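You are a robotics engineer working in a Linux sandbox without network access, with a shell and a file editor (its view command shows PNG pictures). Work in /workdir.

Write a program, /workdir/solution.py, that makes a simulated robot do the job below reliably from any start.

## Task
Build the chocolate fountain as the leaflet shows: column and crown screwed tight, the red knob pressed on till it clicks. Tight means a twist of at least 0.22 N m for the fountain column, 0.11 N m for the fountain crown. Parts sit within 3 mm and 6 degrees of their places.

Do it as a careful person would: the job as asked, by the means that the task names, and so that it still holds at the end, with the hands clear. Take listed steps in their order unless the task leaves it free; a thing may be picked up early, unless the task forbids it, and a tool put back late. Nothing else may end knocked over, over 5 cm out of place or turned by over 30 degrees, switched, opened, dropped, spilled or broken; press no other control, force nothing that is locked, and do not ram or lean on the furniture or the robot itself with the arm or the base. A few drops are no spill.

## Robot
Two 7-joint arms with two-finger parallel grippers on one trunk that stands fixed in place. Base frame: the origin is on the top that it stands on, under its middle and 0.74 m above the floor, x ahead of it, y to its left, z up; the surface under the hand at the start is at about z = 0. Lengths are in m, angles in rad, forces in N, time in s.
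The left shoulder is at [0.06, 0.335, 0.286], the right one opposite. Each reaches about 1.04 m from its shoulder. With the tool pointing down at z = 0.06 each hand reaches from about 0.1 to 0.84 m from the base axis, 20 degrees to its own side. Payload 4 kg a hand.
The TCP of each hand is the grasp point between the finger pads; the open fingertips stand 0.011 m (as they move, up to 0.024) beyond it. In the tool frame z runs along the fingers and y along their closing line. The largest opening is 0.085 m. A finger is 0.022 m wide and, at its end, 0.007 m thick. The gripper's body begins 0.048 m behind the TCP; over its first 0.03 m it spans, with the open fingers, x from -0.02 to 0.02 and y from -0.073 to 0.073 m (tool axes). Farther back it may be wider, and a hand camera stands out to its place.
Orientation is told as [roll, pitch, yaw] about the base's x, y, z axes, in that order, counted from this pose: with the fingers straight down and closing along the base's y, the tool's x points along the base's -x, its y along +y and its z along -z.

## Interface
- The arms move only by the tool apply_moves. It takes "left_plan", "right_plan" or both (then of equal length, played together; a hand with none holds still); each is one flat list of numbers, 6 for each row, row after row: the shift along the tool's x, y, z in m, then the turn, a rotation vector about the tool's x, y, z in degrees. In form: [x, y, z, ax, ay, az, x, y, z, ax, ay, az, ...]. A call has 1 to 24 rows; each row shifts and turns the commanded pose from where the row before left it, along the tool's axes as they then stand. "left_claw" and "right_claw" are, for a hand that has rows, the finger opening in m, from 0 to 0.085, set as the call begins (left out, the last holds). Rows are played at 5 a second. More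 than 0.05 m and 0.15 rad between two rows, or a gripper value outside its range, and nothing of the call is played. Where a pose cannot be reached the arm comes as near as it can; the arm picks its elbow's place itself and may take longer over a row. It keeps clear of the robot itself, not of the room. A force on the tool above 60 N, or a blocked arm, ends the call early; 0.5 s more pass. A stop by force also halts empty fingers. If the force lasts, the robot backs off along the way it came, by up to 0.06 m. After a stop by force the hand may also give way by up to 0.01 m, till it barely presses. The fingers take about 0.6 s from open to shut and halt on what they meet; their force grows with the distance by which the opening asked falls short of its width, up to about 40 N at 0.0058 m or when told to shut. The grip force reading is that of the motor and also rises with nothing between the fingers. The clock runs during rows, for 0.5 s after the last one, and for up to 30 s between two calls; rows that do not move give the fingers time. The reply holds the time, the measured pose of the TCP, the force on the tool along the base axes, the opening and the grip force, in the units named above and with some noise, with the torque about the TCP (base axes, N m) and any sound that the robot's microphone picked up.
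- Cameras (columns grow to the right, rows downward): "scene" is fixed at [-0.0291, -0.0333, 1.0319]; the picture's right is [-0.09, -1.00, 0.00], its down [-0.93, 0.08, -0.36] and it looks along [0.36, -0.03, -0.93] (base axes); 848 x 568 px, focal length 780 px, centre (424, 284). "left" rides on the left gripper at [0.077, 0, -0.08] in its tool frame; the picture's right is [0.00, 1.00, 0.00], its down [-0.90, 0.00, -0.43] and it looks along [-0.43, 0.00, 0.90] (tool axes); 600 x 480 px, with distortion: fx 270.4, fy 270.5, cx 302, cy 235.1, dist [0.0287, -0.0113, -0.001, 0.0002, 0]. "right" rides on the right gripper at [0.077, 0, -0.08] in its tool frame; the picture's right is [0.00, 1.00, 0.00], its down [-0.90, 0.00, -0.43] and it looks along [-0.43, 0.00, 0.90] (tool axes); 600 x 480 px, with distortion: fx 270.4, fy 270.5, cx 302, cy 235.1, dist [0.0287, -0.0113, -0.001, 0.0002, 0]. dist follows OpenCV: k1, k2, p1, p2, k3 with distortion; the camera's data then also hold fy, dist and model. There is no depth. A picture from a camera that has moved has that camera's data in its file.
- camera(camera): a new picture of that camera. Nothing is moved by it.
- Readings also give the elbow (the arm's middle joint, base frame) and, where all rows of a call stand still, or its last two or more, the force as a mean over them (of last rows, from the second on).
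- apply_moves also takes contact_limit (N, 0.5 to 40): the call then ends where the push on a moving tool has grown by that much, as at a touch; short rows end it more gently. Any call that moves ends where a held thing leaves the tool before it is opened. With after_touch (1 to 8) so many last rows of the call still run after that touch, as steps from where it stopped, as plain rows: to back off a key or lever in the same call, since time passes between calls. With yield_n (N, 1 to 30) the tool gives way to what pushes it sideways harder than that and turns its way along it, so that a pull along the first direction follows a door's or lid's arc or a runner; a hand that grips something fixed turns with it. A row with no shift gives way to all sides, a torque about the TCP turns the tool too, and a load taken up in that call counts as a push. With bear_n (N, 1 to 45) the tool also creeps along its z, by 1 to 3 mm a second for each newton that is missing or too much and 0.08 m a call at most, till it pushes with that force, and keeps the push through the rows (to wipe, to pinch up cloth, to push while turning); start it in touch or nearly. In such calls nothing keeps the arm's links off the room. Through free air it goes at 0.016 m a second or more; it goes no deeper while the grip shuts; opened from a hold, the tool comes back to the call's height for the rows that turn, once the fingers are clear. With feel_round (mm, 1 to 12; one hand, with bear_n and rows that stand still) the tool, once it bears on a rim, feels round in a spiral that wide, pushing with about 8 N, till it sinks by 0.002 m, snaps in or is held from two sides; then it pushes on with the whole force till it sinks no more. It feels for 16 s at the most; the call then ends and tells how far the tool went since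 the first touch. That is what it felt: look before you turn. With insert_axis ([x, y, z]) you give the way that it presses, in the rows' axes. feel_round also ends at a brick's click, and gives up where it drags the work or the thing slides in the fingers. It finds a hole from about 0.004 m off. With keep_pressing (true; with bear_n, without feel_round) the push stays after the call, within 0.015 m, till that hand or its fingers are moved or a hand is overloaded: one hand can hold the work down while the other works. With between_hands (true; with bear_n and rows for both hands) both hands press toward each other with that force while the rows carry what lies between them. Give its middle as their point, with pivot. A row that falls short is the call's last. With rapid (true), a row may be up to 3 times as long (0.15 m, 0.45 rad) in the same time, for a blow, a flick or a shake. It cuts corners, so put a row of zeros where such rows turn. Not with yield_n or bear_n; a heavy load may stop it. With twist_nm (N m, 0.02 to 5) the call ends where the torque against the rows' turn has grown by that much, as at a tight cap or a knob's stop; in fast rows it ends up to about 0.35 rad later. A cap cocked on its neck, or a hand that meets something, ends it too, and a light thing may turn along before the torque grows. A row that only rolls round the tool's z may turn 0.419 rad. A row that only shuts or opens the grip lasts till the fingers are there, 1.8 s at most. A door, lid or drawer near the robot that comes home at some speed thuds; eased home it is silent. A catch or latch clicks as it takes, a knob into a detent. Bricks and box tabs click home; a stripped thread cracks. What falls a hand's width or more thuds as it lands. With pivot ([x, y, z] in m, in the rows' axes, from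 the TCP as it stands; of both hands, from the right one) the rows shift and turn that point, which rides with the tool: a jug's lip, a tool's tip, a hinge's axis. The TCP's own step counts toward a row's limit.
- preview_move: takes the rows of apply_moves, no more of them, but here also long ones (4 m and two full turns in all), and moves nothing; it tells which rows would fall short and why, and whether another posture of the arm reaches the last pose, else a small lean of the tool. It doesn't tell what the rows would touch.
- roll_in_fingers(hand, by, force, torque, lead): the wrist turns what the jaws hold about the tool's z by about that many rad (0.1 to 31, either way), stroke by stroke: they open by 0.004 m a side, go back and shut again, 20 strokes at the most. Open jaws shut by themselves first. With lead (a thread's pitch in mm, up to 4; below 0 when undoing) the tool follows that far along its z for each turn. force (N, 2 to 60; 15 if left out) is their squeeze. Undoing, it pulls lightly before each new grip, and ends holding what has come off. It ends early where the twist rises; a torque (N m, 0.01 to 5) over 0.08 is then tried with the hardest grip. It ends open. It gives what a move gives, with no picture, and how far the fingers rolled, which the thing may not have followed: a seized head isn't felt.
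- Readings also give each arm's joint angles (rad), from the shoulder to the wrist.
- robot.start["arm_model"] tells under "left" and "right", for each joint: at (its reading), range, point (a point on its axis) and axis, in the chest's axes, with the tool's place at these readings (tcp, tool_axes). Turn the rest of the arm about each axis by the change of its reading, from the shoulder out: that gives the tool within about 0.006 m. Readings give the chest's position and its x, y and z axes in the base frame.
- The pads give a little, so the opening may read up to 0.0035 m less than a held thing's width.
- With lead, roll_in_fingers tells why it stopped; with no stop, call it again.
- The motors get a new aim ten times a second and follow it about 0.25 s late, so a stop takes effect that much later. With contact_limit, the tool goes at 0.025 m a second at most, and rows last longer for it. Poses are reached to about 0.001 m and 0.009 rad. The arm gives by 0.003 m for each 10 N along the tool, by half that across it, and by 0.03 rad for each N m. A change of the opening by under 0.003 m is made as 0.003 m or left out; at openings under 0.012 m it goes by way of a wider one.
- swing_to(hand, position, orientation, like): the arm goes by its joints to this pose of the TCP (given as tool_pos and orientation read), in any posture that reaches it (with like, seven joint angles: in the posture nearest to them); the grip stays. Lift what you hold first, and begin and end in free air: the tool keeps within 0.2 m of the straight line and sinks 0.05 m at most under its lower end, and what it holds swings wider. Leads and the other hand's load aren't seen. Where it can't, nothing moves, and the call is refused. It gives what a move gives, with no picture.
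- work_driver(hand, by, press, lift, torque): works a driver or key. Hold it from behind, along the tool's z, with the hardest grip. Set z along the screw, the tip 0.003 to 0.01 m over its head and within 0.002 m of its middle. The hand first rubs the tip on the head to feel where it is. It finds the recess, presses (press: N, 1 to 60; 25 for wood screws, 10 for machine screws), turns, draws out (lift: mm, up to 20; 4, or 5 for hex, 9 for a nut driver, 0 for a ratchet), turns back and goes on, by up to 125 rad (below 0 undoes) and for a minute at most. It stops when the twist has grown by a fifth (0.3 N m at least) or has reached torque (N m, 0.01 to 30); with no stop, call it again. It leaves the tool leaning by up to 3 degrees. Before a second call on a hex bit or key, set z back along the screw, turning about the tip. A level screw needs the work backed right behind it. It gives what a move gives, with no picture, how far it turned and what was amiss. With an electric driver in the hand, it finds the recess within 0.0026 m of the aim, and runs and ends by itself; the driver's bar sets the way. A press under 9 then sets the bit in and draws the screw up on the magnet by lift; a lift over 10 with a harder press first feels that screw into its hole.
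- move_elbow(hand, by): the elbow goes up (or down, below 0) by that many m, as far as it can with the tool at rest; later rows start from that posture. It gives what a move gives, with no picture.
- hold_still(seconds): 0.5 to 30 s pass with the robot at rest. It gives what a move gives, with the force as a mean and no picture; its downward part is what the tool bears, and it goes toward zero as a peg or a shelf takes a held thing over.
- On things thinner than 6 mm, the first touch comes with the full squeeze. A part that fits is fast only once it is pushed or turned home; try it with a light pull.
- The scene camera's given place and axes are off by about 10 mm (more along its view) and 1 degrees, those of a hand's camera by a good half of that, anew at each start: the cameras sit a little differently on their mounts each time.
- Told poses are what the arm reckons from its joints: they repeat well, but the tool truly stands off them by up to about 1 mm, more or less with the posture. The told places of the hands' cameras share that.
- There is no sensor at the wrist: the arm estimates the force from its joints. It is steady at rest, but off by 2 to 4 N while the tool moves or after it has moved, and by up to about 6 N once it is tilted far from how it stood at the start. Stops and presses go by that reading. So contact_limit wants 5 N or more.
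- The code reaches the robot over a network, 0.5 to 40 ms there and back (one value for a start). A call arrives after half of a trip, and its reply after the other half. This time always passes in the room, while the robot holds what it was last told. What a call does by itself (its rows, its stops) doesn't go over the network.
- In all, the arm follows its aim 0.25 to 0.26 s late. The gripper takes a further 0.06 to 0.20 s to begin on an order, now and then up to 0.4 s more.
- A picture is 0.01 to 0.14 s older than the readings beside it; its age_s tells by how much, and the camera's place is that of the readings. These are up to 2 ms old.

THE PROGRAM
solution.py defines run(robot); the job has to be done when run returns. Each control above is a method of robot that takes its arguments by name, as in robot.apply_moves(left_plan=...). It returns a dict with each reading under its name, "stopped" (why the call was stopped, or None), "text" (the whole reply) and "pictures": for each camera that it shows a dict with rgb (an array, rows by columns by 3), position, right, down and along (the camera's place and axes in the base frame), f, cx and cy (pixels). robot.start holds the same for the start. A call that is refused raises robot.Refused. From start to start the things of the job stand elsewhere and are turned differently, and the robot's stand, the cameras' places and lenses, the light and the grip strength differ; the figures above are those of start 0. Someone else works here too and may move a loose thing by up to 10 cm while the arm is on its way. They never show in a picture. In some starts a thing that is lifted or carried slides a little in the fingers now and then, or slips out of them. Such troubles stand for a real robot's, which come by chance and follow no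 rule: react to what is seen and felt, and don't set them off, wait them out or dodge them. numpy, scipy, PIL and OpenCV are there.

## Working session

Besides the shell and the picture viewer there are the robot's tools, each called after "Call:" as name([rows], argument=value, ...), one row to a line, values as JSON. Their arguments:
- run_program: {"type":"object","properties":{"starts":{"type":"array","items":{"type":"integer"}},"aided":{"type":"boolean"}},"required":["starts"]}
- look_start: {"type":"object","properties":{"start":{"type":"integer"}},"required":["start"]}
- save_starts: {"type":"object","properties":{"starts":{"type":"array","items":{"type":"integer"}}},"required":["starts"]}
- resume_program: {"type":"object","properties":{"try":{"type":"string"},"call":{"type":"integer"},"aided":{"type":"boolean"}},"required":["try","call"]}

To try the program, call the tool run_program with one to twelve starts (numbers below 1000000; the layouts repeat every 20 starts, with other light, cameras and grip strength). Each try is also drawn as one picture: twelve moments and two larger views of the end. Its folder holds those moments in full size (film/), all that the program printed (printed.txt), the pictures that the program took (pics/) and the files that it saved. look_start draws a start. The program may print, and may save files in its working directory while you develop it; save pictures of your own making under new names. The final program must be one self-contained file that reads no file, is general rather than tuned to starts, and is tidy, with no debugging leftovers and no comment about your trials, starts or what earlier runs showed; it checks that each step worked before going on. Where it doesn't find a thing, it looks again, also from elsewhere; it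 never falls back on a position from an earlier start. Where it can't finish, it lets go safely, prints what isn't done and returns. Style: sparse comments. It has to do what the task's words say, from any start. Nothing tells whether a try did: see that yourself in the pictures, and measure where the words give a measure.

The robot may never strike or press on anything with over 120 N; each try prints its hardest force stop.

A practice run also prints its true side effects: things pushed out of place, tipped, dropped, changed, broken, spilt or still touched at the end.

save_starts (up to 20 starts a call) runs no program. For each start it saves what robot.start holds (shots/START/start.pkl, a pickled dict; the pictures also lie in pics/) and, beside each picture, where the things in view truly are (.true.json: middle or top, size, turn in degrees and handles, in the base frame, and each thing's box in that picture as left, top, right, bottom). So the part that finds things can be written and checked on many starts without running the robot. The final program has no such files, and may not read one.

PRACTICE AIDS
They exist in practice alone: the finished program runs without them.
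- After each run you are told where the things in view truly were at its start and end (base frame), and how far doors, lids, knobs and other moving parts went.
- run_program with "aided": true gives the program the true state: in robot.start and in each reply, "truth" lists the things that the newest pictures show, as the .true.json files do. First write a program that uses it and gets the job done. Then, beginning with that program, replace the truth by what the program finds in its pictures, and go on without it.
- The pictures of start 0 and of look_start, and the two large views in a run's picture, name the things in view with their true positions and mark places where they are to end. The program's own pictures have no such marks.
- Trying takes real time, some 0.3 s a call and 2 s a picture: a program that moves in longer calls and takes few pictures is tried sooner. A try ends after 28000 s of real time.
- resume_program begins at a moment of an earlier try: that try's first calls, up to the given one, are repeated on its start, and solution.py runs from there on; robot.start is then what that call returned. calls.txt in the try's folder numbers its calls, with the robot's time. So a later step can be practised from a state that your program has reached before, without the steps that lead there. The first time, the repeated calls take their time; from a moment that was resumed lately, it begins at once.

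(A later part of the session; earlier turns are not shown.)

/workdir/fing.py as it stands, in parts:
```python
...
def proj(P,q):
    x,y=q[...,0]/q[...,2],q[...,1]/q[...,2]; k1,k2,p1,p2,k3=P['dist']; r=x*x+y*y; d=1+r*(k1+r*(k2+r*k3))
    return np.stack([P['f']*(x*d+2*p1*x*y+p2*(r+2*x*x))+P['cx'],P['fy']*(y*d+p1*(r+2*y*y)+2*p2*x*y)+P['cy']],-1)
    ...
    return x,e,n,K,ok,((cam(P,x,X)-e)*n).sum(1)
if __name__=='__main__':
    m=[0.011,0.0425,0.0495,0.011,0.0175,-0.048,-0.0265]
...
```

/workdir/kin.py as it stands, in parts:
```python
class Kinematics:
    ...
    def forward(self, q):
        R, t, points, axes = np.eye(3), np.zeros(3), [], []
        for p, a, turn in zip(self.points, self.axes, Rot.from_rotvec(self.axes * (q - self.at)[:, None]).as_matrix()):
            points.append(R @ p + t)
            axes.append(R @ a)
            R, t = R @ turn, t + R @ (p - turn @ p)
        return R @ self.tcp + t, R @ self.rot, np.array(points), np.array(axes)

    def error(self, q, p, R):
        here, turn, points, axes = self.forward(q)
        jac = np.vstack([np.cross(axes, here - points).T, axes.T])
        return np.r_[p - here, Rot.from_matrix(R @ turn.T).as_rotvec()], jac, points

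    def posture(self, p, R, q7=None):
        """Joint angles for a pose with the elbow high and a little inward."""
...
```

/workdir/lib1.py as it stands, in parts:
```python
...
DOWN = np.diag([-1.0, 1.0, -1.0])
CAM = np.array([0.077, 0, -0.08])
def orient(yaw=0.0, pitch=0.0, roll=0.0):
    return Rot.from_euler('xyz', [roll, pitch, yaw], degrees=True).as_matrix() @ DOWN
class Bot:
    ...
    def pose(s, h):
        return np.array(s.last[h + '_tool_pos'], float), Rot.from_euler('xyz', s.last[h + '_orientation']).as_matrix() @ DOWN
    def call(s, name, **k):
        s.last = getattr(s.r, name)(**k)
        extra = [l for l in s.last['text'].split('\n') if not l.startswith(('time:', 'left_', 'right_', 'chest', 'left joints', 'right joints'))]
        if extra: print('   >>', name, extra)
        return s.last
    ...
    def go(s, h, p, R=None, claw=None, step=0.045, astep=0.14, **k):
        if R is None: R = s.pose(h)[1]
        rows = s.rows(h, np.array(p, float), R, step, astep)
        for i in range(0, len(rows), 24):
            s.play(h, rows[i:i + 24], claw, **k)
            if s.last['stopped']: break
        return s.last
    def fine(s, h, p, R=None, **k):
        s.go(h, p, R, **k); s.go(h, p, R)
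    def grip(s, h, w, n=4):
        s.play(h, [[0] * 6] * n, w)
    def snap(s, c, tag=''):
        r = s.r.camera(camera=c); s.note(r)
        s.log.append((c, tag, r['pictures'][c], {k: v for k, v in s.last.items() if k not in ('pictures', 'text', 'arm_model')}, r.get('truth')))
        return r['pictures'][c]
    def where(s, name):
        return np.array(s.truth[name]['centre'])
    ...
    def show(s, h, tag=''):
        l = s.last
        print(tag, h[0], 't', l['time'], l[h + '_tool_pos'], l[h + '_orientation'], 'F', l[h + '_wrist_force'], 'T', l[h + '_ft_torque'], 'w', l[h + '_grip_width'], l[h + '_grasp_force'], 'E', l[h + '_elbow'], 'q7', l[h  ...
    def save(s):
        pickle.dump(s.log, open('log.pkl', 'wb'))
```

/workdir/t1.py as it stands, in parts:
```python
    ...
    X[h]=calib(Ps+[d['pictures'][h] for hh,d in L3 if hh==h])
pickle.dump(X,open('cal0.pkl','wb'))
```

```bash
cd /workdir; cat > lib2.py <<'EOF'
from scipy.optimize import least_squares
def posture_any(K,p,R,q0):
    best=None
    s=K.side
    def cost(q):
        e,_,pts=K.error(q,p,R)
        return np.r_[e[:3]*100,e[3:]*30,5*max(0,pts[3,1]-0.28),1*max(0,0.62-pts[3,2]),0.02*(q-q0)]
    seeds=[np.array(q0)]+[np.array([0.5,0.5,0,1.8,a,b,c]) for a,b in ((0,1),(0,-1),(1.5,1),(-1.5,1)) for c in (-2,0,2)]
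    for sd in seeds:
        f=least_squares(cost,np.clip(sd,K.range[:,0]+.07,K.range[:,1]-.07),bounds=(K.range[:,0]+.06,K.range[:,1]-.06),max_nfev=40)
        if best is None or f.cost<best.cost: best=f
        if best.cost<0.003: break
    return best.x,np.linalg.norm(best.fun[:6])/100
class Bot2(Bot):
    def __init__(s,robot,start0=None):
        super().__init__(robot)
        st=robot.start
        s.K={h:Kinematics(st,h) for h in ('left','right')}
    def swing(s,h,p,R,anyp=False):
        p=np.array(p,float)
        q,e=posture_any(s.K[h],p,R,np.array(s.last[h+'_joint angles'])) if anyp else s.K[h].posture(p,R)
        if e>0.003: print('no posture',h,p,e); return False
        try: s.call('swing_to',hand=h,position=list(map(float,p)),orientation=list(map(float,Rot.from_matrix(R@DOWN).as_euler('xyz'))),like=list(map(float,q)))
        except s.r.Refused as ex: print('refused',ex); return False
        print('   swing dq',(np.array(s.last[h+'_joint angles'])-q).round(2))
        return True
    def eye(s,target,dist,yaw,elev):
        """pose whose camera sees target at elevation elev (deg above it), 8 deg above the picture's middle"""
        R=orient(yaw,-(90-17.5-elev))
        d=R@np.array([-np.sin(np.radians(17.5)),0,np.cos(np.radians(17.5))])
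        return np.array(target)-d*dist-R@CAM,R
    def shot(s,h,tag=''):
        s.call('hold_still',seconds=0.5); s.show(h,tag); return s.snap(h,tag)
EOF
cat > t3.py <<'EOF'
exec(open('lib1.py').read());exec(open('kin.py').read());exec(open('lib2.py').read())
d=pickle.load(open('shots/0/start.pkl','rb'))
class R: start=d
b=Bot2(R)
for h,t,dist,yaw,el in [('right',[0.432,-0.391,0.02],0.17,-90,15),('right',[0.432,-0.391,0.02],0.17,180,15),('right',[0.287,-0.41,0.02],0.17,120,15),('right',[0.287,-0.41,0.02],0.17,150,15),('left',[0.303,-0.265,0.02],0.17,-90,15),('left',[0.412,-0.098,0.07],0.17,-45,5),('right',[0.412,-0.098,0.07],0.17,60,5),('right',[0.35,0.0,0.3],0.2,90,0),('right',[0.35,0.0,0.3],0.2,70,-20),('left',[0.35,-0.1,0.3],0.2,-90,0),('left',[0.35,-0.1,0.3],0.2,-70,-20)]:
    p,Rr=b.eye(t,dist,yaw,el); q,e=posture_any(b.K[h],p,Rr,np.array(d[h+'_joint angles'])); print(h,t,yaw,el,p,q.round(2),round(e*1e3,1),b.K[h].forward(q)[2][[3,5]].round(2).tolist())
EOF
python3 t3.py
```

```text
right [0.432, -0.391, 0.02] -90 15 [ 0.432  -0.3356  0.086 ] [0.6  0.91 0.   1.84 0.83 1.25 0.34] 0.0 [[0.34, -0.15, 0.54], [0.43, -0.07, 0.25]]
right [0.432, -0.391, 0.02] 180 15 [ 0.4874 -0.391   0.086 ] [-0.04  1.24  0.13  0.87  0.    1.98  0.15] 20.9 [[0.46, -0.35, 0.42], [0.73, -0.39, 0.26]]
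right [0.287, -0.41, 0.02] 120 15 [ 0.3147 -0.4579  0.086 ] [-0.73  0.99  0.03  1.58 -0.27  1.56 -0.14] 0.0 [[0.32, -0.57, 0.52], [0.45, -0.68, 0.25]]
right [0.287, -0.41, 0.02] 150 15 [ 0.3349 -0.4377  0.086 ] [-0.43  1.04  0.03  1.45 -0.08  1.66 -0.03] 0.0 [[0.39, -0.49, 0.5], [0.56, -0.57, 0.25]]
left [0.303, -0.265, 0.02] -90 15 [ 0.303  -0.2096  0.086 ] [ 0.85  0.85  0.    2.12  0.81 -0.88  2.99] 0.0 [[0.27, 0.09, 0.56], [0.3, 0.05, 0.25]]
left [0.412, -0.098, 0.07] -45 5 [ 0.3653 -0.0513  0.1253] [ 0.28  1.69 -1.42  2.47  2.87  1.98  1.39] 39.5 [[0.46, 0.22, 0.24], [0.17, 0.11, 0.25]]
right [0.412, -0.098, 0.07] 60 5 [ 0.379  -0.1551  0.1253] [-1.25  1.82 -1.46  2.47  1.96  0.51  2.95] 40.7 [[0.18, -0.72, 0.19], [0.29, -0.43, 0.23]]
right [0.35, 0.0, 0.3] 90 0 [ 0.35   -0.1005  0.3494] [-0.82  0.35 -0.74  2.22 -1.13  1.22 -0.73] 0.0 [[0.15, -0.44, 0.68], [0.35, -0.4, 0.44]]
right [0.35, 0.0, 0.3] 70 -20 [ 0.3119 -0.1047  0.312 ] [-1.2   1.38 -1.44  2.47  1.98 -0.29  2.73] 64.9 [[0.2, -0.72, 0.37], [0.29, -0.43, 0.31]]
left [0.35, -0.1, 0.3] -90 0 [0.35   0.0005 0.3494] [ 0.52  0.26  0.49  2.26  1.65 -1.4   2.47] 0.0 [[0.16, 0.28, 0.69], [0.35, 0.3, 0.44]]
left [0.35, -0.1, 0.3] -70 -20 [0.3119 0.0047 0.312 ] [-0.64  1.08 -1.15  2.47  1.06 -0.73 -2.74] 75.1 [[0.35, 0.56, 0.49], [0.31, 0.3, 0.31]]
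```

```bash
cd /workdir; cat lib1.py kin.py lib2.py > solution.py; cat >> solution.py <<'EOF'
def run(robot):
    b = Bot2(robot)
    try: main(b)
    finally: b.save()
def main(b):
    L,Rr='left','right'
    b.swing(L,[0.40,0.2,0.33],orient(90))
    b.swing(Rr,[0.40,-0.3,0.3],orient(-90))
    # tiers and base from the side
    for t,yaw in (([0.432,-0.391,0.02],-90),([0.303,-0.265,0.02],-130)):
        p,R=b.eye(t,0.16,yaw,12)
        b.go(Rr,p+[0,0,0.15],R); b.go(Rr,p,R); b.shot(Rr,'side'); b.go(Rr,p+[0,0,0.15],R)
    p,R=b.eye([0.287,-0.41,0.02],0.15,-180,20)
    b.go(Rr,p+[0,0,0.15],R); b.go(Rr,p,R); b.shot(Rr,'side'); b.go(Rr,p+[0,0,0.15],R)
    b.swing(Rr,[0.40,-0.3,0.3],orient(-90))
    # observer
    H=np.array([0.40,0.02,0.36])
    p,R=b.eye(H-[0,0,0.04],0.2,90,0); b.swing(Rr,p-[0,0.05,0],R,True); b.shot(Rr,'obs')
    def present(name,p,R,w,hold,dist):
        p=np.array(p)
        b.go(L,[p[0],p[1],0.27],R,claw=w); b.fine(L,p+[0,0,0.04],R); b.shot(L,name+' pre')
        b.go(L,p,R,contact_limit=8); b.show(L,'down')
        b.grip(L,0.0,5); b.show(L,'grip'); b.shot(L,name+' grip')
        b.go(L,[p[0],p[1],0.36],R,step=0.03); b.shot(L,name+' lifted')
        Rh=hold[1]; ph=np.array(hold[0])
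        b.go(L,ph,Rh,step=0.03)
        c=np.array(hold[2])
        po,Ro=b.eye(c,dist,90,0); b.go(Rr,po,Ro); b.shot(Rr,name+' side'); b.shot(L,name+' held')
        Rt=Rot.from_euler('x',-40,degrees=True).as_matrix()
        b.go(L,c+Rt@(ph-c),Rt@Rh,step=0.03); b.shot(Rr,name+' under')
        b.go(L,ph,Rh,step=0.03)
        po,Ro=b.eye(H-[0,0.06,0.04],0.2,90,0); b.go(Rr,po,Ro)
        b.go(L,[p[0],p[1],0.36],R,step=0.03); b.go(L,p+[0,0,0.02],R,step=0.03); b.go(L,p,R,contact_limit=8)
        b.grip(L,w); b.go(L,[p[0],p[1],0.27],R)
        if b.last['left_elbow'][1]>0.33: b.swing(L,*b.pose(L))
    c=b.where('fountain column'); present('column',[c[0],c[1],0.150],orient(90),0.06,([0.4,0.06,0.38],orient(180),[0.4,0.06,0.29]),0.19)
    c=b.where('auger knob'); present('knob',[c[0],c[1],0.033],orient(160,-10),0.05,([0.4,0.04,0.33],orient(180,-10),[0.4,0.04,0.31]),0.15)
    c=b.where('fountain crown'); present('crown',[c[0],c[1],0.040],orient(160,-15),0.08,([0.4,0.04,0.33],orient(180,-15),[0.4,0.04,0.31]),0.16)
    c=b.where('fountain basin'); present('basin',[c[0],c[1]+0.086,0.048],orient(180),0.04,([0.4,0.17,0.33],orient(180),[0.4,0.084,0.31]),0.24)
    c=b.where('fountain auger'); present('auger',[c[0],c[1],0.180],orient(90),0.05,([0.4,0.06,0.40],orient(180),[0.4,0.06,0.29]),0.2)
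    b.shot(L)
EOF
```

```text
(no output)
```

Call:
run_program(starts=[0], aided=true)

```text
start 0: the program ran to its end; ended at 213 s after 164 calls; force stops 0; side effects: none; picture: runs/005_start0/film.png
truly, at the start (base frame, m): fountain base middle [0.412, -0.098, 0.042], turned -91.0 degrees; fountain basin middle [0.404, 0.218, 0.021], turned -92.0 degrees; fountain auger middle [0.329, 0.07, 0.097], turned -92.0 degrees; large fountain tier middle [0.432, -0.391, 0.02], turned -91.0 degrees; middle fountain tier middle [0.303, -0.265, 0.02], turned -91.0 degrees; small fountain tier middle [0.287, -0.41, 0.02], turned -91.0 degrees; fountain column middle [0.439, 0.066, 0.079], turned -92.0 degrees; fountain crown middle [0.263, 0.262, 0.019], turned -92.0 degrees; auger knob middle [0.259, 0.162, 0.016], turned -92.0 degrees; leaflet middle [0.644, -0.198, 0.133], turned -89.0 degrees; tier tray middle [0.372, -0.336, 0.006], turned -91.0 degrees; basin tray middle [0.363, 0.174, 0.017], turned -92.0 degrees
truly, at the end (base frame, m): fountain base middle [0.412, -0.098, 0.042], turned -91.0 degrees; fountain basin middle [0.403, 0.219, 0.021], turned -94.0 degrees; fountain auger middle [0.329, 0.069, 0.097], turned -91.0 degrees; large fountain tier middle [0.432, -0.391, 0.02], turned -91.0 degrees; middle fountain tier middle [0.303, -0.265, 0.02], turned -91.0 degrees; small fountain tier middle [0.287, -0.41, 0.02], turned -91.0 degrees; fountain column middle [0.439, 0.067, 0.079], turned -97.0 degrees; fountain crown middle [0.263, 0.262, 0.019], turned -92.0 degrees; auger knob middle [0.258, 0.162, 0.016], turned -92.0 degrees; basin tray middle [0.363, 0.174, 0.017], turned -92.0 degrees; leaflet middle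 [0.644, -0.198, 0.133], turned -89.0 degrees; tier tray middle [0.372, -0.336, 0.006], turned -91.0 degrees
 0.184, 0.638] q7 0.642
down l t 151.2 [0.404, 0.3043, 0.0482] [0.003, -0.002, 3.141] F [1.0, 0.1, 1.3] T [0.1, 0.19, 0.03] w 0.0404 0.1 E [0.2751, 0.1852, 0.6181] q7 0.773
grip l t 153.1 [0.4045, 0.3041, 0.049] [0.018, 0.0, -3.138] F [1.5, 0.6, 3.4] T [-0.52, 0.22, 0.19] w 0.0116 39.7 E [0.2751, 0.1901, 0.619] q7 0.787
basin grip l t 154.1 [0.4044, 0.3041, 0.0491] [0.018, 0.0, -3.138] F [1.5, 0.6, 3.4] T [-0.53, 0.22, 0.19] w 0.0116 39.9 E [0.2751, 0.1901, 0.619] q7 0.787
basin lifted l t 158.0 [0.4038, 0.2986, 0.3591] [-0.021, -0.001, -3.141] F [2.4, 0.9, -4.7] T [0.08, 0.24, -0.06] w 0.0068 39.7 E [0.0919, 0.272, 0.7018] q7 0.082
basin side r t 161.5 [0.4004, -0.0565, 0.3597] [0.009, -1.265, 1.564] F [0.2, 3.3, 1.4] T [-0.43, 0.18, 0.02] w 0.0852 0.1 E [0.1978, -0.2709, 0.6791] q7 -0.7
basin held l t 162.6 [0.3995, 0.1705, 0.3307] [0.0, -0.002, 3.138] F [0.7, 1.0, -2.1] T [-0.05, 0.19, -0.13] w 0.0068 40.0 E [0.093, 0.217, 0.69] q7 -0.127
basin under r t 165.3 [0.4001, -0.0567, 0.3596] [0.009, -1.264, 1.562] F [0.2, 3.4, 1.4] T [-0.42, 0.2, 0.02] w 0.0852 0.1 E [0.1978, -0.2709, 0.6791] q7 -0.7
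auger pre l t 183.4 [0.3287, 0.0695, 0.2203] [0.0, 0.0, 1.569] F [1.5, 0.5, -0.5] T [-0.07, 0.27, -0.07] w 0.0504 0.1 E [0.0921, 0.2059, 0.6872] q7 1.072
down l t 185.6 [0.329, 0.0697, 0.1802] [0.0, 0.0, 1.569] F [1.4, 1.6, 1.8] T [-0.19, 0.24, 0.07] w 0.0504 0.0 E [0.1039, 0.1839, 0.678] q7 1.127
grip l t 187.7 [0.329, 0.0698, 0.1801] [0.0, 0.0, 1.569] F [1.3, 1.6, 1.8] T [-0.19, 0.25, 0.07] w 0.0116 40.1 E [0.1051, 0.184, 0.6779] q7 1.127
auger grip l t 188.7 [0.329, 0.0698, 0.1801] [0.0, 0.0, 1.569] F [1.3, 1.6, 1.8] T [-0.18, 0.25, 0.07] w 0.0116 39.9 E [0.1051, 0.184, 0.6779] q7 1.127
auger lifted l t 191.6 [0.3287, 0.0701, 0.3604] [0.0, 0.0, 1.569] F [1.4, 2.8, -0.5] T [-0.38, 0.25, -0.15] w 0.0116 39.6 E [0.08, 0.2598, 0.6999] q7 0.942
auger side r t 196.9 [0.4004, -0.0406, 0.3399] [-0.005, -1.269, 1.573] F [-1.5, 3.1, 1.3] T [-0.33, 0.42, -0.2] w 0.0852 0.1 E [0.2109, -0.2608, 0.6729] q7 -0.637
auger held l t 198.0 [0.4001, 0.0606, 0.3999] [0.002, 0.0, -3.138] F [1.3, 1.9, -1.5] T [-0.27, 0.16, -0.09] w 0.0116 39.6 E [0.1051, 0.162, 0.6689] q7 -0.314
auger under r t 200.5 [0.4005, -0.0406, 0.3397] [-0.005, -1.269, 1.573] F [-1.5, 3.2, 1.3] T [-0.33, 0.43, -0.2] w 0.0852 0.2 E [0.2111, -0.2608, 0.6719] q7 -0.637
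 l t 212.9 [0.3291, 0.0705, 0.27] [0.002, -0.001, 1.572] F [1.2, 0.7, -1.2] T [0.02, 0.18, -0.16] w 0.0501 0.2 E [0.087, 0.2331, 0.6938] q7 1.004
```

```bash
cd /workdir; grep -E "grip l|lifted|>>|swing|refus|no post" runs/005_start0/printed.txt | cut -c1-170 | head -30; cat > sheet.py <<'EOF'
import pickle,cv2,numpy as np,sys
def sheet(run,pred,cols=3,crop=None,s=1,out='v/a.png',gam=0.8):
    L=pickle.load(open(f'runs/{run}/log.pkl','rb')); ims=[]
    for i,(c,t,P,r,_) in enumerate(L):
        if not pred(i,c,t): continue
        im=(255*(P['rgb'][...,::-1]/255.)**gam).astype('u1')
        if im.shape[1]!=600: im=cv2.resize(im,(600,480))
        if crop: im=im[crop[0]:crop[1],crop[2]:crop[3]]
        im=cv2.resize(im,None,fx=s,fy=s,interpolation=cv2.INTER_CUBIC); cv2.putText(im,f'{i} {c[0]} {t}',(5,18),0,0.6,(0,255,255),1); ims.append(im)
    while len(ims)%cols: ims.append(np.zeros_like(ims[0]))
    cv2.imwrite(out,np.vstack([np.hstack(ims[i:i+cols]) for i in range(0,len(ims),cols)]))
EOF
python3 -c "
from sheet import *
sheet('005_start0',lambda i,c,t:c=='right' and t!='obs',cols=4,crop=(40,360,130,470),s=1.4)
sheet('005_start0',lambda i,c,t:c=='left' and ('held' in t or 'pre' in t),cols=4,s=0.75,out='v/b.png')"
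```

```text
   swing dq [-0.08 -0.01 -0.09 -0.01  0.02  0.   -0.02]
   swing dq [-0.08 -0.02 -0.1  -0.    0.02 -0.   -0.03]
   swing dq [-0.09 -0.02 -0.12 -0.01  0.02  0.   -0.04]
   swing dq [-0.01 -0.   -0.02 -0.01  0.   -0.01 -0.  ]
grip l t 47.7 [0.4386, 0.0662, 0.1495] [0.002, 0.005, 1.569] F [1.7, 0.4, -1.6] T [0.04, 0.21, 0.01] w 0.0341 39.4 E [0.1888, 0.136, 0.636] q7 1.333
column grip l t 48.8 [0.4386, 0.0662, 0.1495] [0.002, 0.005, 1.569] F [1.7, 0.5, -1.7] T [0.05, 0.21, 0.01] w 0.0341 39.8 E [0.1888, 0.136, 0.636] q7 1.333
column lifted l t 51.9 [0.4391, 0.0659, 0.3599] [0.0, -0.002, 1.569] F [1.8, 1.5, -2.4] T [-0.21, 0.25, -0.06] w 0.0341 39.5 E [0.1499, 0.188, 0.6719] q7 1.192
grip l t 82.2 [0.259, 0.1618, 0.0328] [0.005, -0.174, 2.791] F [0.4, -1.3, 0.4] T [0.39, 0.09, -0.16] w 0.0212 40.1 E [0.1849, 0.1142, 0.6248] q7 0.469
knob grip l t 83.2 [0.259, 0.1618, 0.0328] [0.005, -0.174, 2.791] F [0.4, -1.3, 0.4] T [0.38, 0.08, -0.16] w 0.0212 40.4 E [0.1849, 0.1142, 0.6248] q7 0.469
knob lifted l t 87.0 [0.2594, 0.1632, 0.36] [0.005, -0.174, 2.791] F [0.8, 0.1, -1.9] T [0.02, 0.03, 0.06] w 0.0216 39.7 E [0.0663, 0.3398, 0.707] q7 -0.298
grip l t 116.6 [0.2631, 0.2625, 0.0399] [0.004, -0.258, 2.793] F [1.1, 2.5, 1.3] T [-0.3, 0.13, 0.13] w 0.0543 39.3 E [0.2331, 0.142, 0.6199] q7 0.773
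crown grip l t 117.6 [0.2631, 0.2625, 0.0399] [0.002, -0.258, 2.793] F [1.1, 2.5, 1.3] T [-0.3, 0.13, 0.13] w 0.0543 40.2 E [0.2331, 0.142, 0.6199] q7 0.773
crown lifted l t 121.4 [0.2634, 0.2621, 0.3601] [0.004, -0.258, 2.793] F [1.8, 1.7, -1.2] T [-0.11, 0.23, 0.05] w 0.0543 39.7 E [0.063, 0.381, 0.7039] q7 -0.112
   swing dq [ 0.26 -0.01  0.25  0.    0.01  0.   -0.01]
grip l t 153.1 [0.4045, 0.3041, 0.049] [0.018, 0.0, -3.138] F [1.5, 0.6, 3.4] T [-0.52, 0.22, 0.19] w 0.0116 39.7 E [0.2751, 0.1901, 0.619] q7 0.787
basin grip l t 154.1 [0.4044, 0.3041, 0.0491] [0.018, 0.0, -3.138] F [1.5, 0.6, 3.4] T [-0.53, 0.22, 0.19] w 0.0116 39.9 E [0.2751, 0.1901, 0.619] q7 0.787
basin lifted l t 158.0 [0.4038, 0.2986, 0.3591] [-0.021, -0.001, -3.141] F [2.4, 0.9, -4.7] T [0.08, 0.24, -0.06] w 0.0068 39.7 E [0.0919, 0.272, 0.7018] q7 0.082
grip l t 187.7 [0.329, 0.0698, 0.1801] [0.0, 0.0, 1.569] F [1.3, 1.6, 1.8] T [-0.19, 0.25, 0.07] w 0.0116 40.1 E [0.1051, 0.184, 0.6779] q7 1.127
auger grip l t 188.7 [0.329, 0.0698, 0.1801] [0.0, 0.0, 1.569] F [1.3, 1.6, 1.8] T [-0.18, 0.25, 0.07] w 0.0116 39.9 E [0.1051, 0.184, 0.6779] q7 1.127
auger lifted l t 191.6 [0.3287, 0.0701, 0.3604] [0.0, 0.0, 1.569] F [1.4, 2.8, -0.5] T [-0.38, 0.25, -0.15] w 0.0116 39.6 E [0.08, 0.2598, 0.6999] q7 0.942
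```

View /workdir/v/a.png

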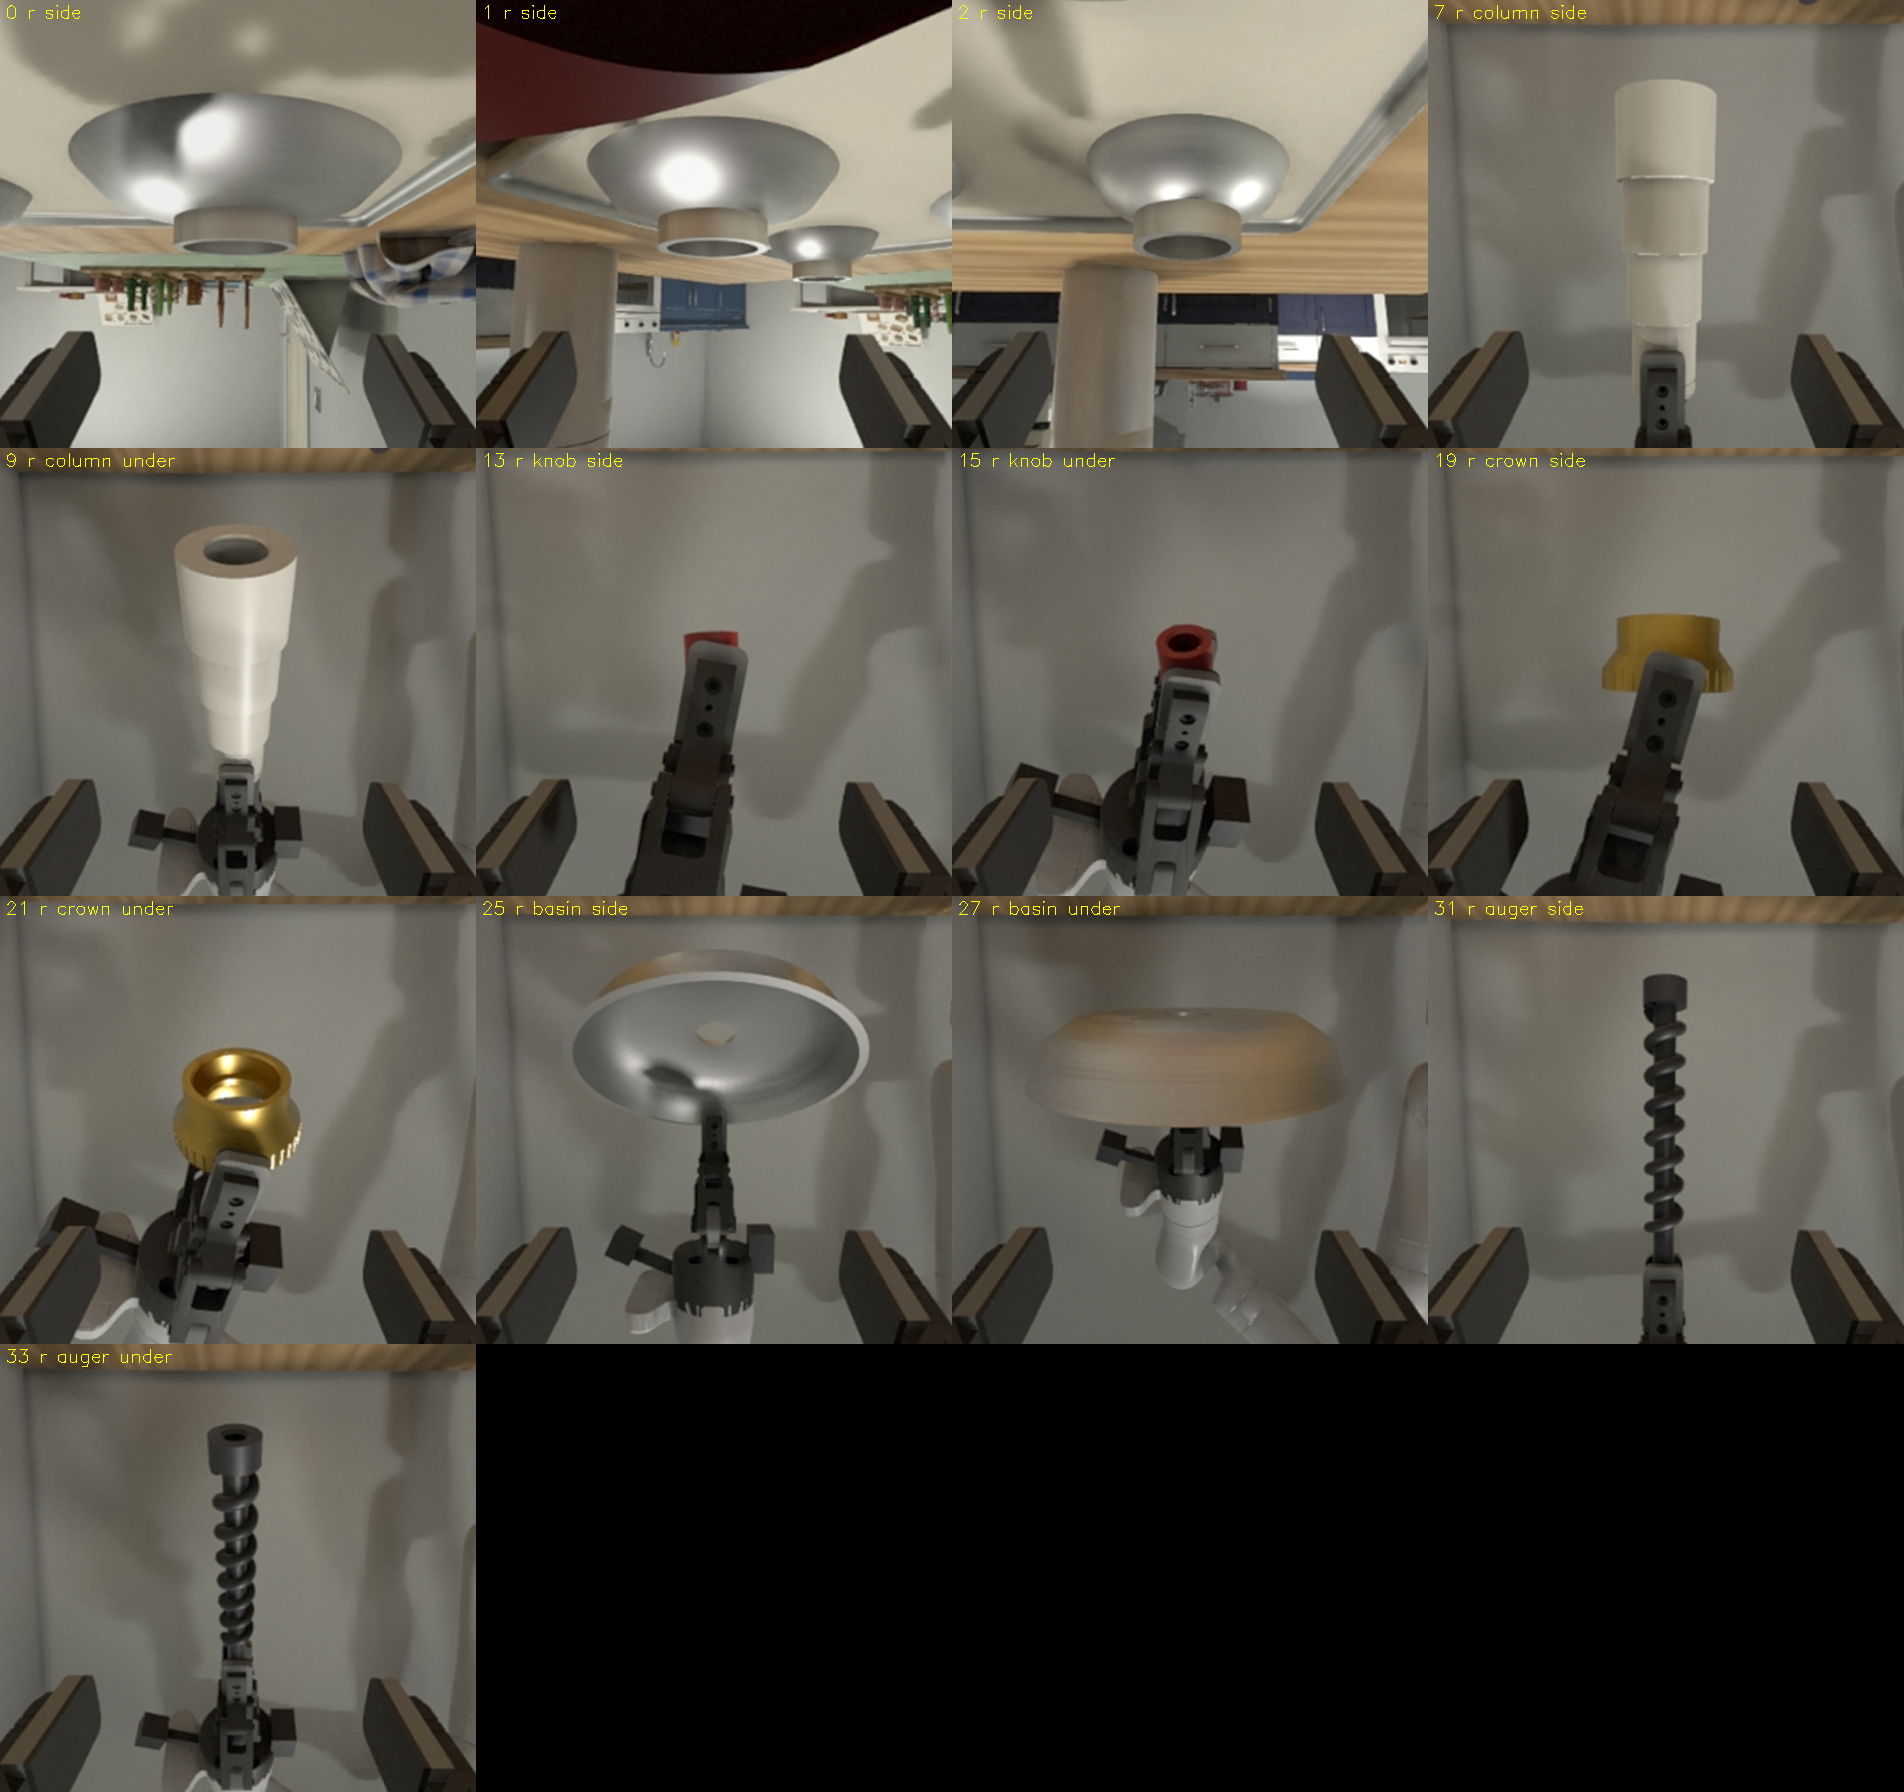

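View /workdir/v/b.png

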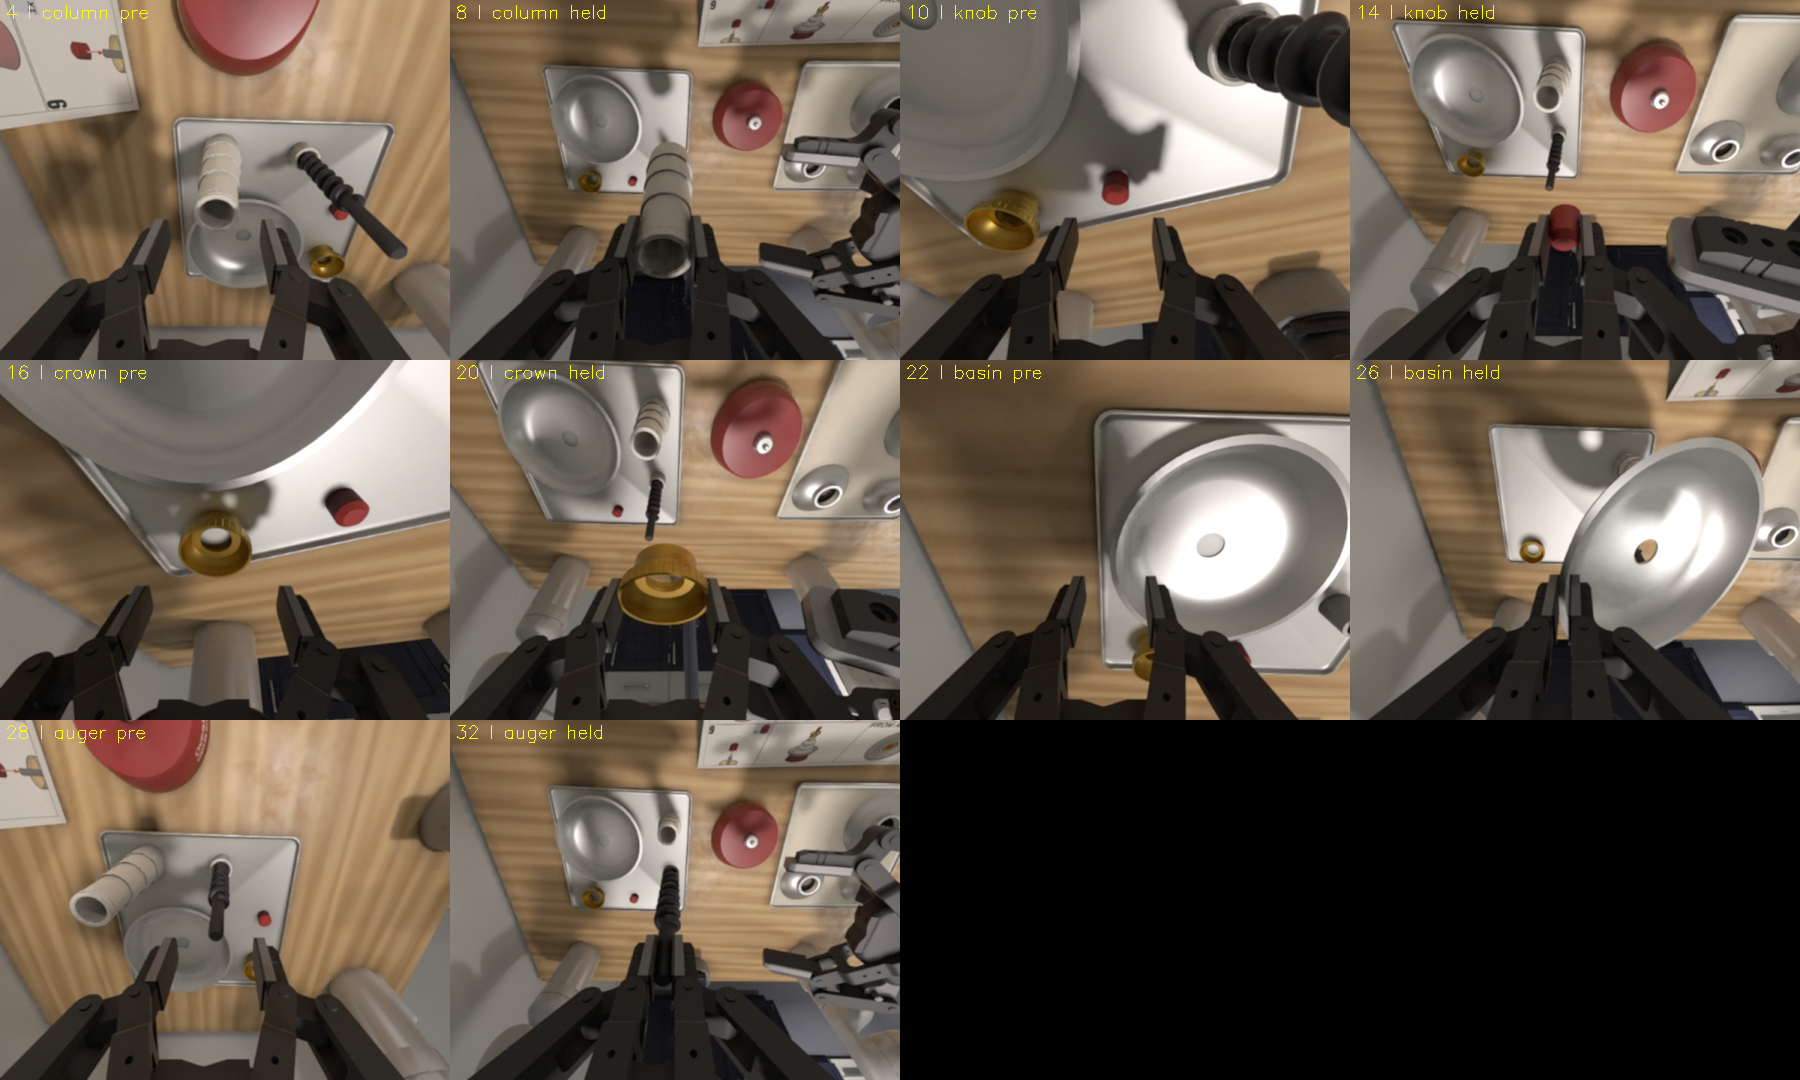

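```bash
cd /workdir; cat > rect.py <<'EOF'
import pickle,numpy as np,cv2
from scipy.spatial.transform import Rotation as Rot
from ba0 import pose
from fing import proj
CAL=pickle.load(open('cal0.pkl','rb'))
def truecam(P,h,cal=CAL):
    c,R=pose(P); x=cal[h]; return c+R@x[:3],R@Rot.from_rotvec(x[3:]).as_matrix()
def rect(P,h,o,rr,zr,s=0.0002,axis=(0,0,1)):
    c,R=truecam(P,h); o=np.array(o); axis=np.array(axis,float)
    side=np.cross(o-c,axis); side/=np.linalg.norm(side)
    a=np.arange(-rr,rr,s); z=np.arange(zr[1],zr[0],-s)
    X=o+a[None,:,None]*side+z[:,None,None]*axis
    u=proj(P,(X-c)@R).astype('f4')
    im=cv2.remap((255*(P['rgb'][...,::-1]/255.)**0.7).astype('u1'),u[...,0],u[...,1],cv2.INTER_CUBIC); ov=im.copy()
    for v in np.arange(-0.1,0.101,0.01):
        x=int(round((v+rr)/s)); cv2.line(ov,(x,0),(x,9999),(0,255,0),1); cv2.putText(im,f'{v*1e3:.0f}',(x,12),0,0.35,(255,0,0),1)
    for v in np.arange(-0.1,0.3,0.01):
        y=int(round((zr[1]-v)/s)); cv2.line(ov,(0,y),(9999,y),(0,255,0),1); cv2.putText(im,f'{v*1e3:.0f}',(0,y),0,0.35,(255,0,0),1)
    return cv2.addWeighted(im,0.75,ov,0.25,0)
def stack(ims,h=False):
    if h:
        H=max(i.shape[0] for i in ims); return np.hstack([np.pad(i,((0,H-i.shape[0]),(0,0),(0,0))) for i in ims])
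    W=max(i.shape[1] for i in ims); return np.vstack([np.pad(i,((0,0),(0,W-i.shape[1]),(0,0))) for i in ims])
if __name__=='__main__':
    L=pickle.load(open('runs/005_start0/log.pkl','rb'))
    def foot(i,dz): return np.array(L[i][3]['left_tool_pos'])-[0,0,dz]
    a=[rect(L[0][2],'right',[0.432,-0.391,0.004],0.075,(-0.01,0.04)),rect(L[1][2],'right',[0.303,-0.265,0.004],0.075,(-0.01,0.04)),rect(L[2][2],'right',[0.287,-0.41,0.004],0.075,(-0.01,0.04))]
    b=stack([rect(L[13][2],'right',foot(13,0.029),0.025,(-0.005,0.035)),rect(L[19][2],'right',foot(19,0.036),0.04,(-0.005,0.035))],1)
    cv2.imwrite('v/a.png',stack([stack(a+[b]),rect(L[7][2],'right',foot(7,0.1455),0.035,(-0.01,0.16)),rect(L[31][2],'right',foot(31,0.173),0.025,(-0.01,0.18))],1))
EOF
python3 rect.py
```

```text
(no output)
```

View /workdir/v/a.png

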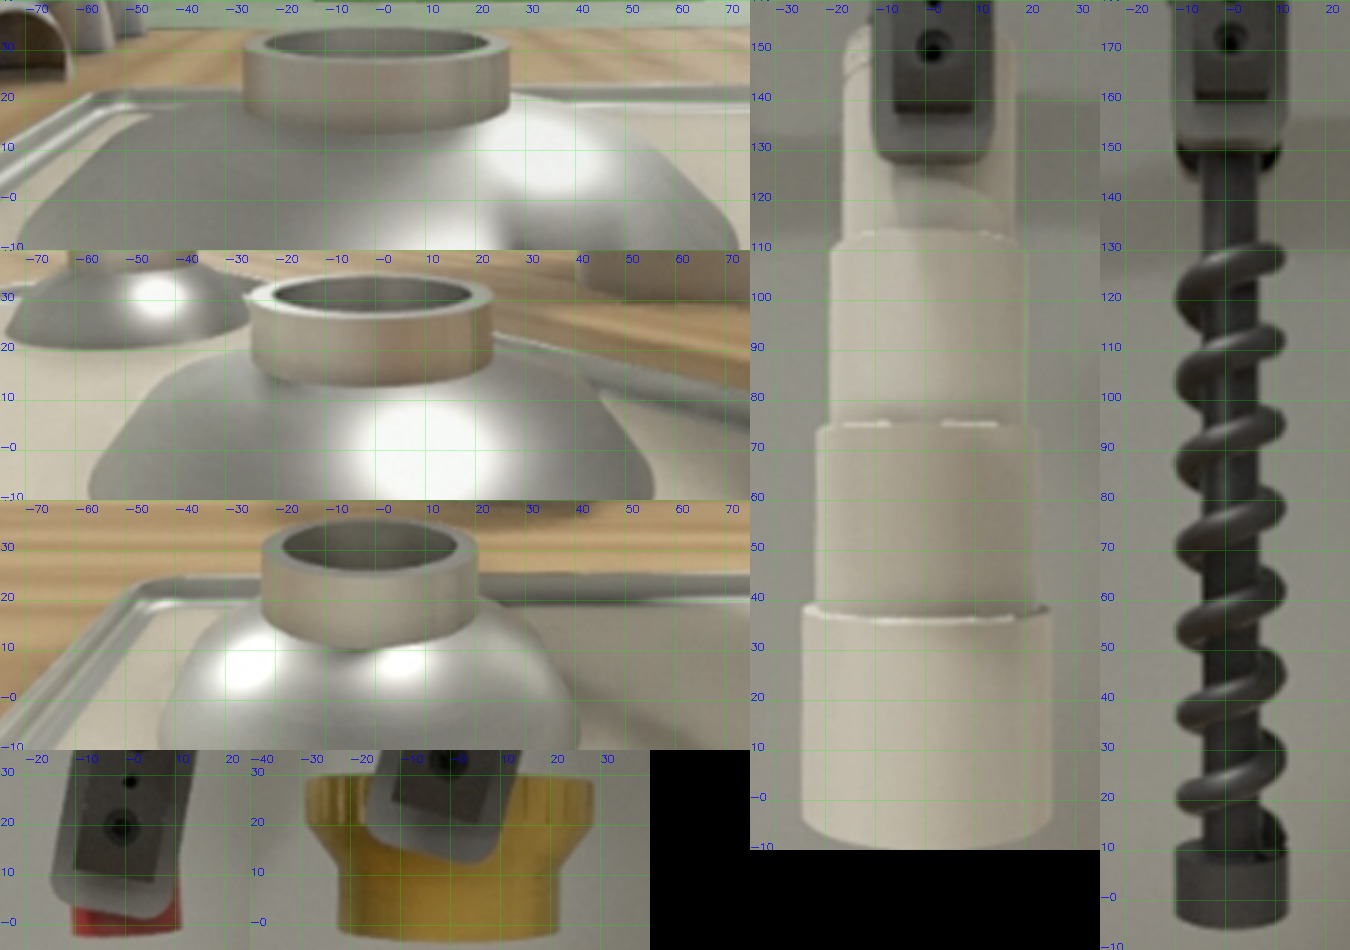

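```bash
cd /workdir; cat > t4.py <<'EOF'
from rect import *
L=pickle.load(open('runs/005_start0/log.pkl','rb'))
L4=pickle.load(open('runs/004_start0/log.pkl','rb'))
B=np.array([0.412,-0.098,0.0])
c=[]
for i,(h,t,P,r,_) in enumerate(L4):
    cc,R=truecam(P,h); u=proj(P,(B+[0,0,0.06]-cc)@R); d=cc-B-[0,0,0.06]
    if 30<u[0]<570 and 30<u[1]<280: c.append((np.degrees(np.arctan2(d[2],np.hypot(*d[:2]))),i))
c.sort(); print(c)
ims=[rect(L4[i][2],L4[i][0],B,0.08,(-0.02,0.1),s=0.00025) for _,i in c[:2]]
ax=Rot.from_euler('x',-40+25,degrees=True).apply([0,0,1])
ims.append(rect(L[27][2],'right',[0.4,0.065,0.275],0.1,(-0.02,0.06),s=0.00025,axis=ax))
cv2.imwrite('v/a.png',stack([stack(ims[:2],1),ims[2]]))
EOF
python3 t4.py
```

```text
[(np.float64(42.96841791127715), 2), (np.float64(42.96904664130177), 0), (np.float64(42.978297529778196), 1), (np.float64(47.75522362066397), 6), (np.float64(48.85565890779592), 17), (np.float64(53.083607959736135), 29), (np.float64(56.2847964074417), 15), (np.float64(65.2527089686057), 28)]
```

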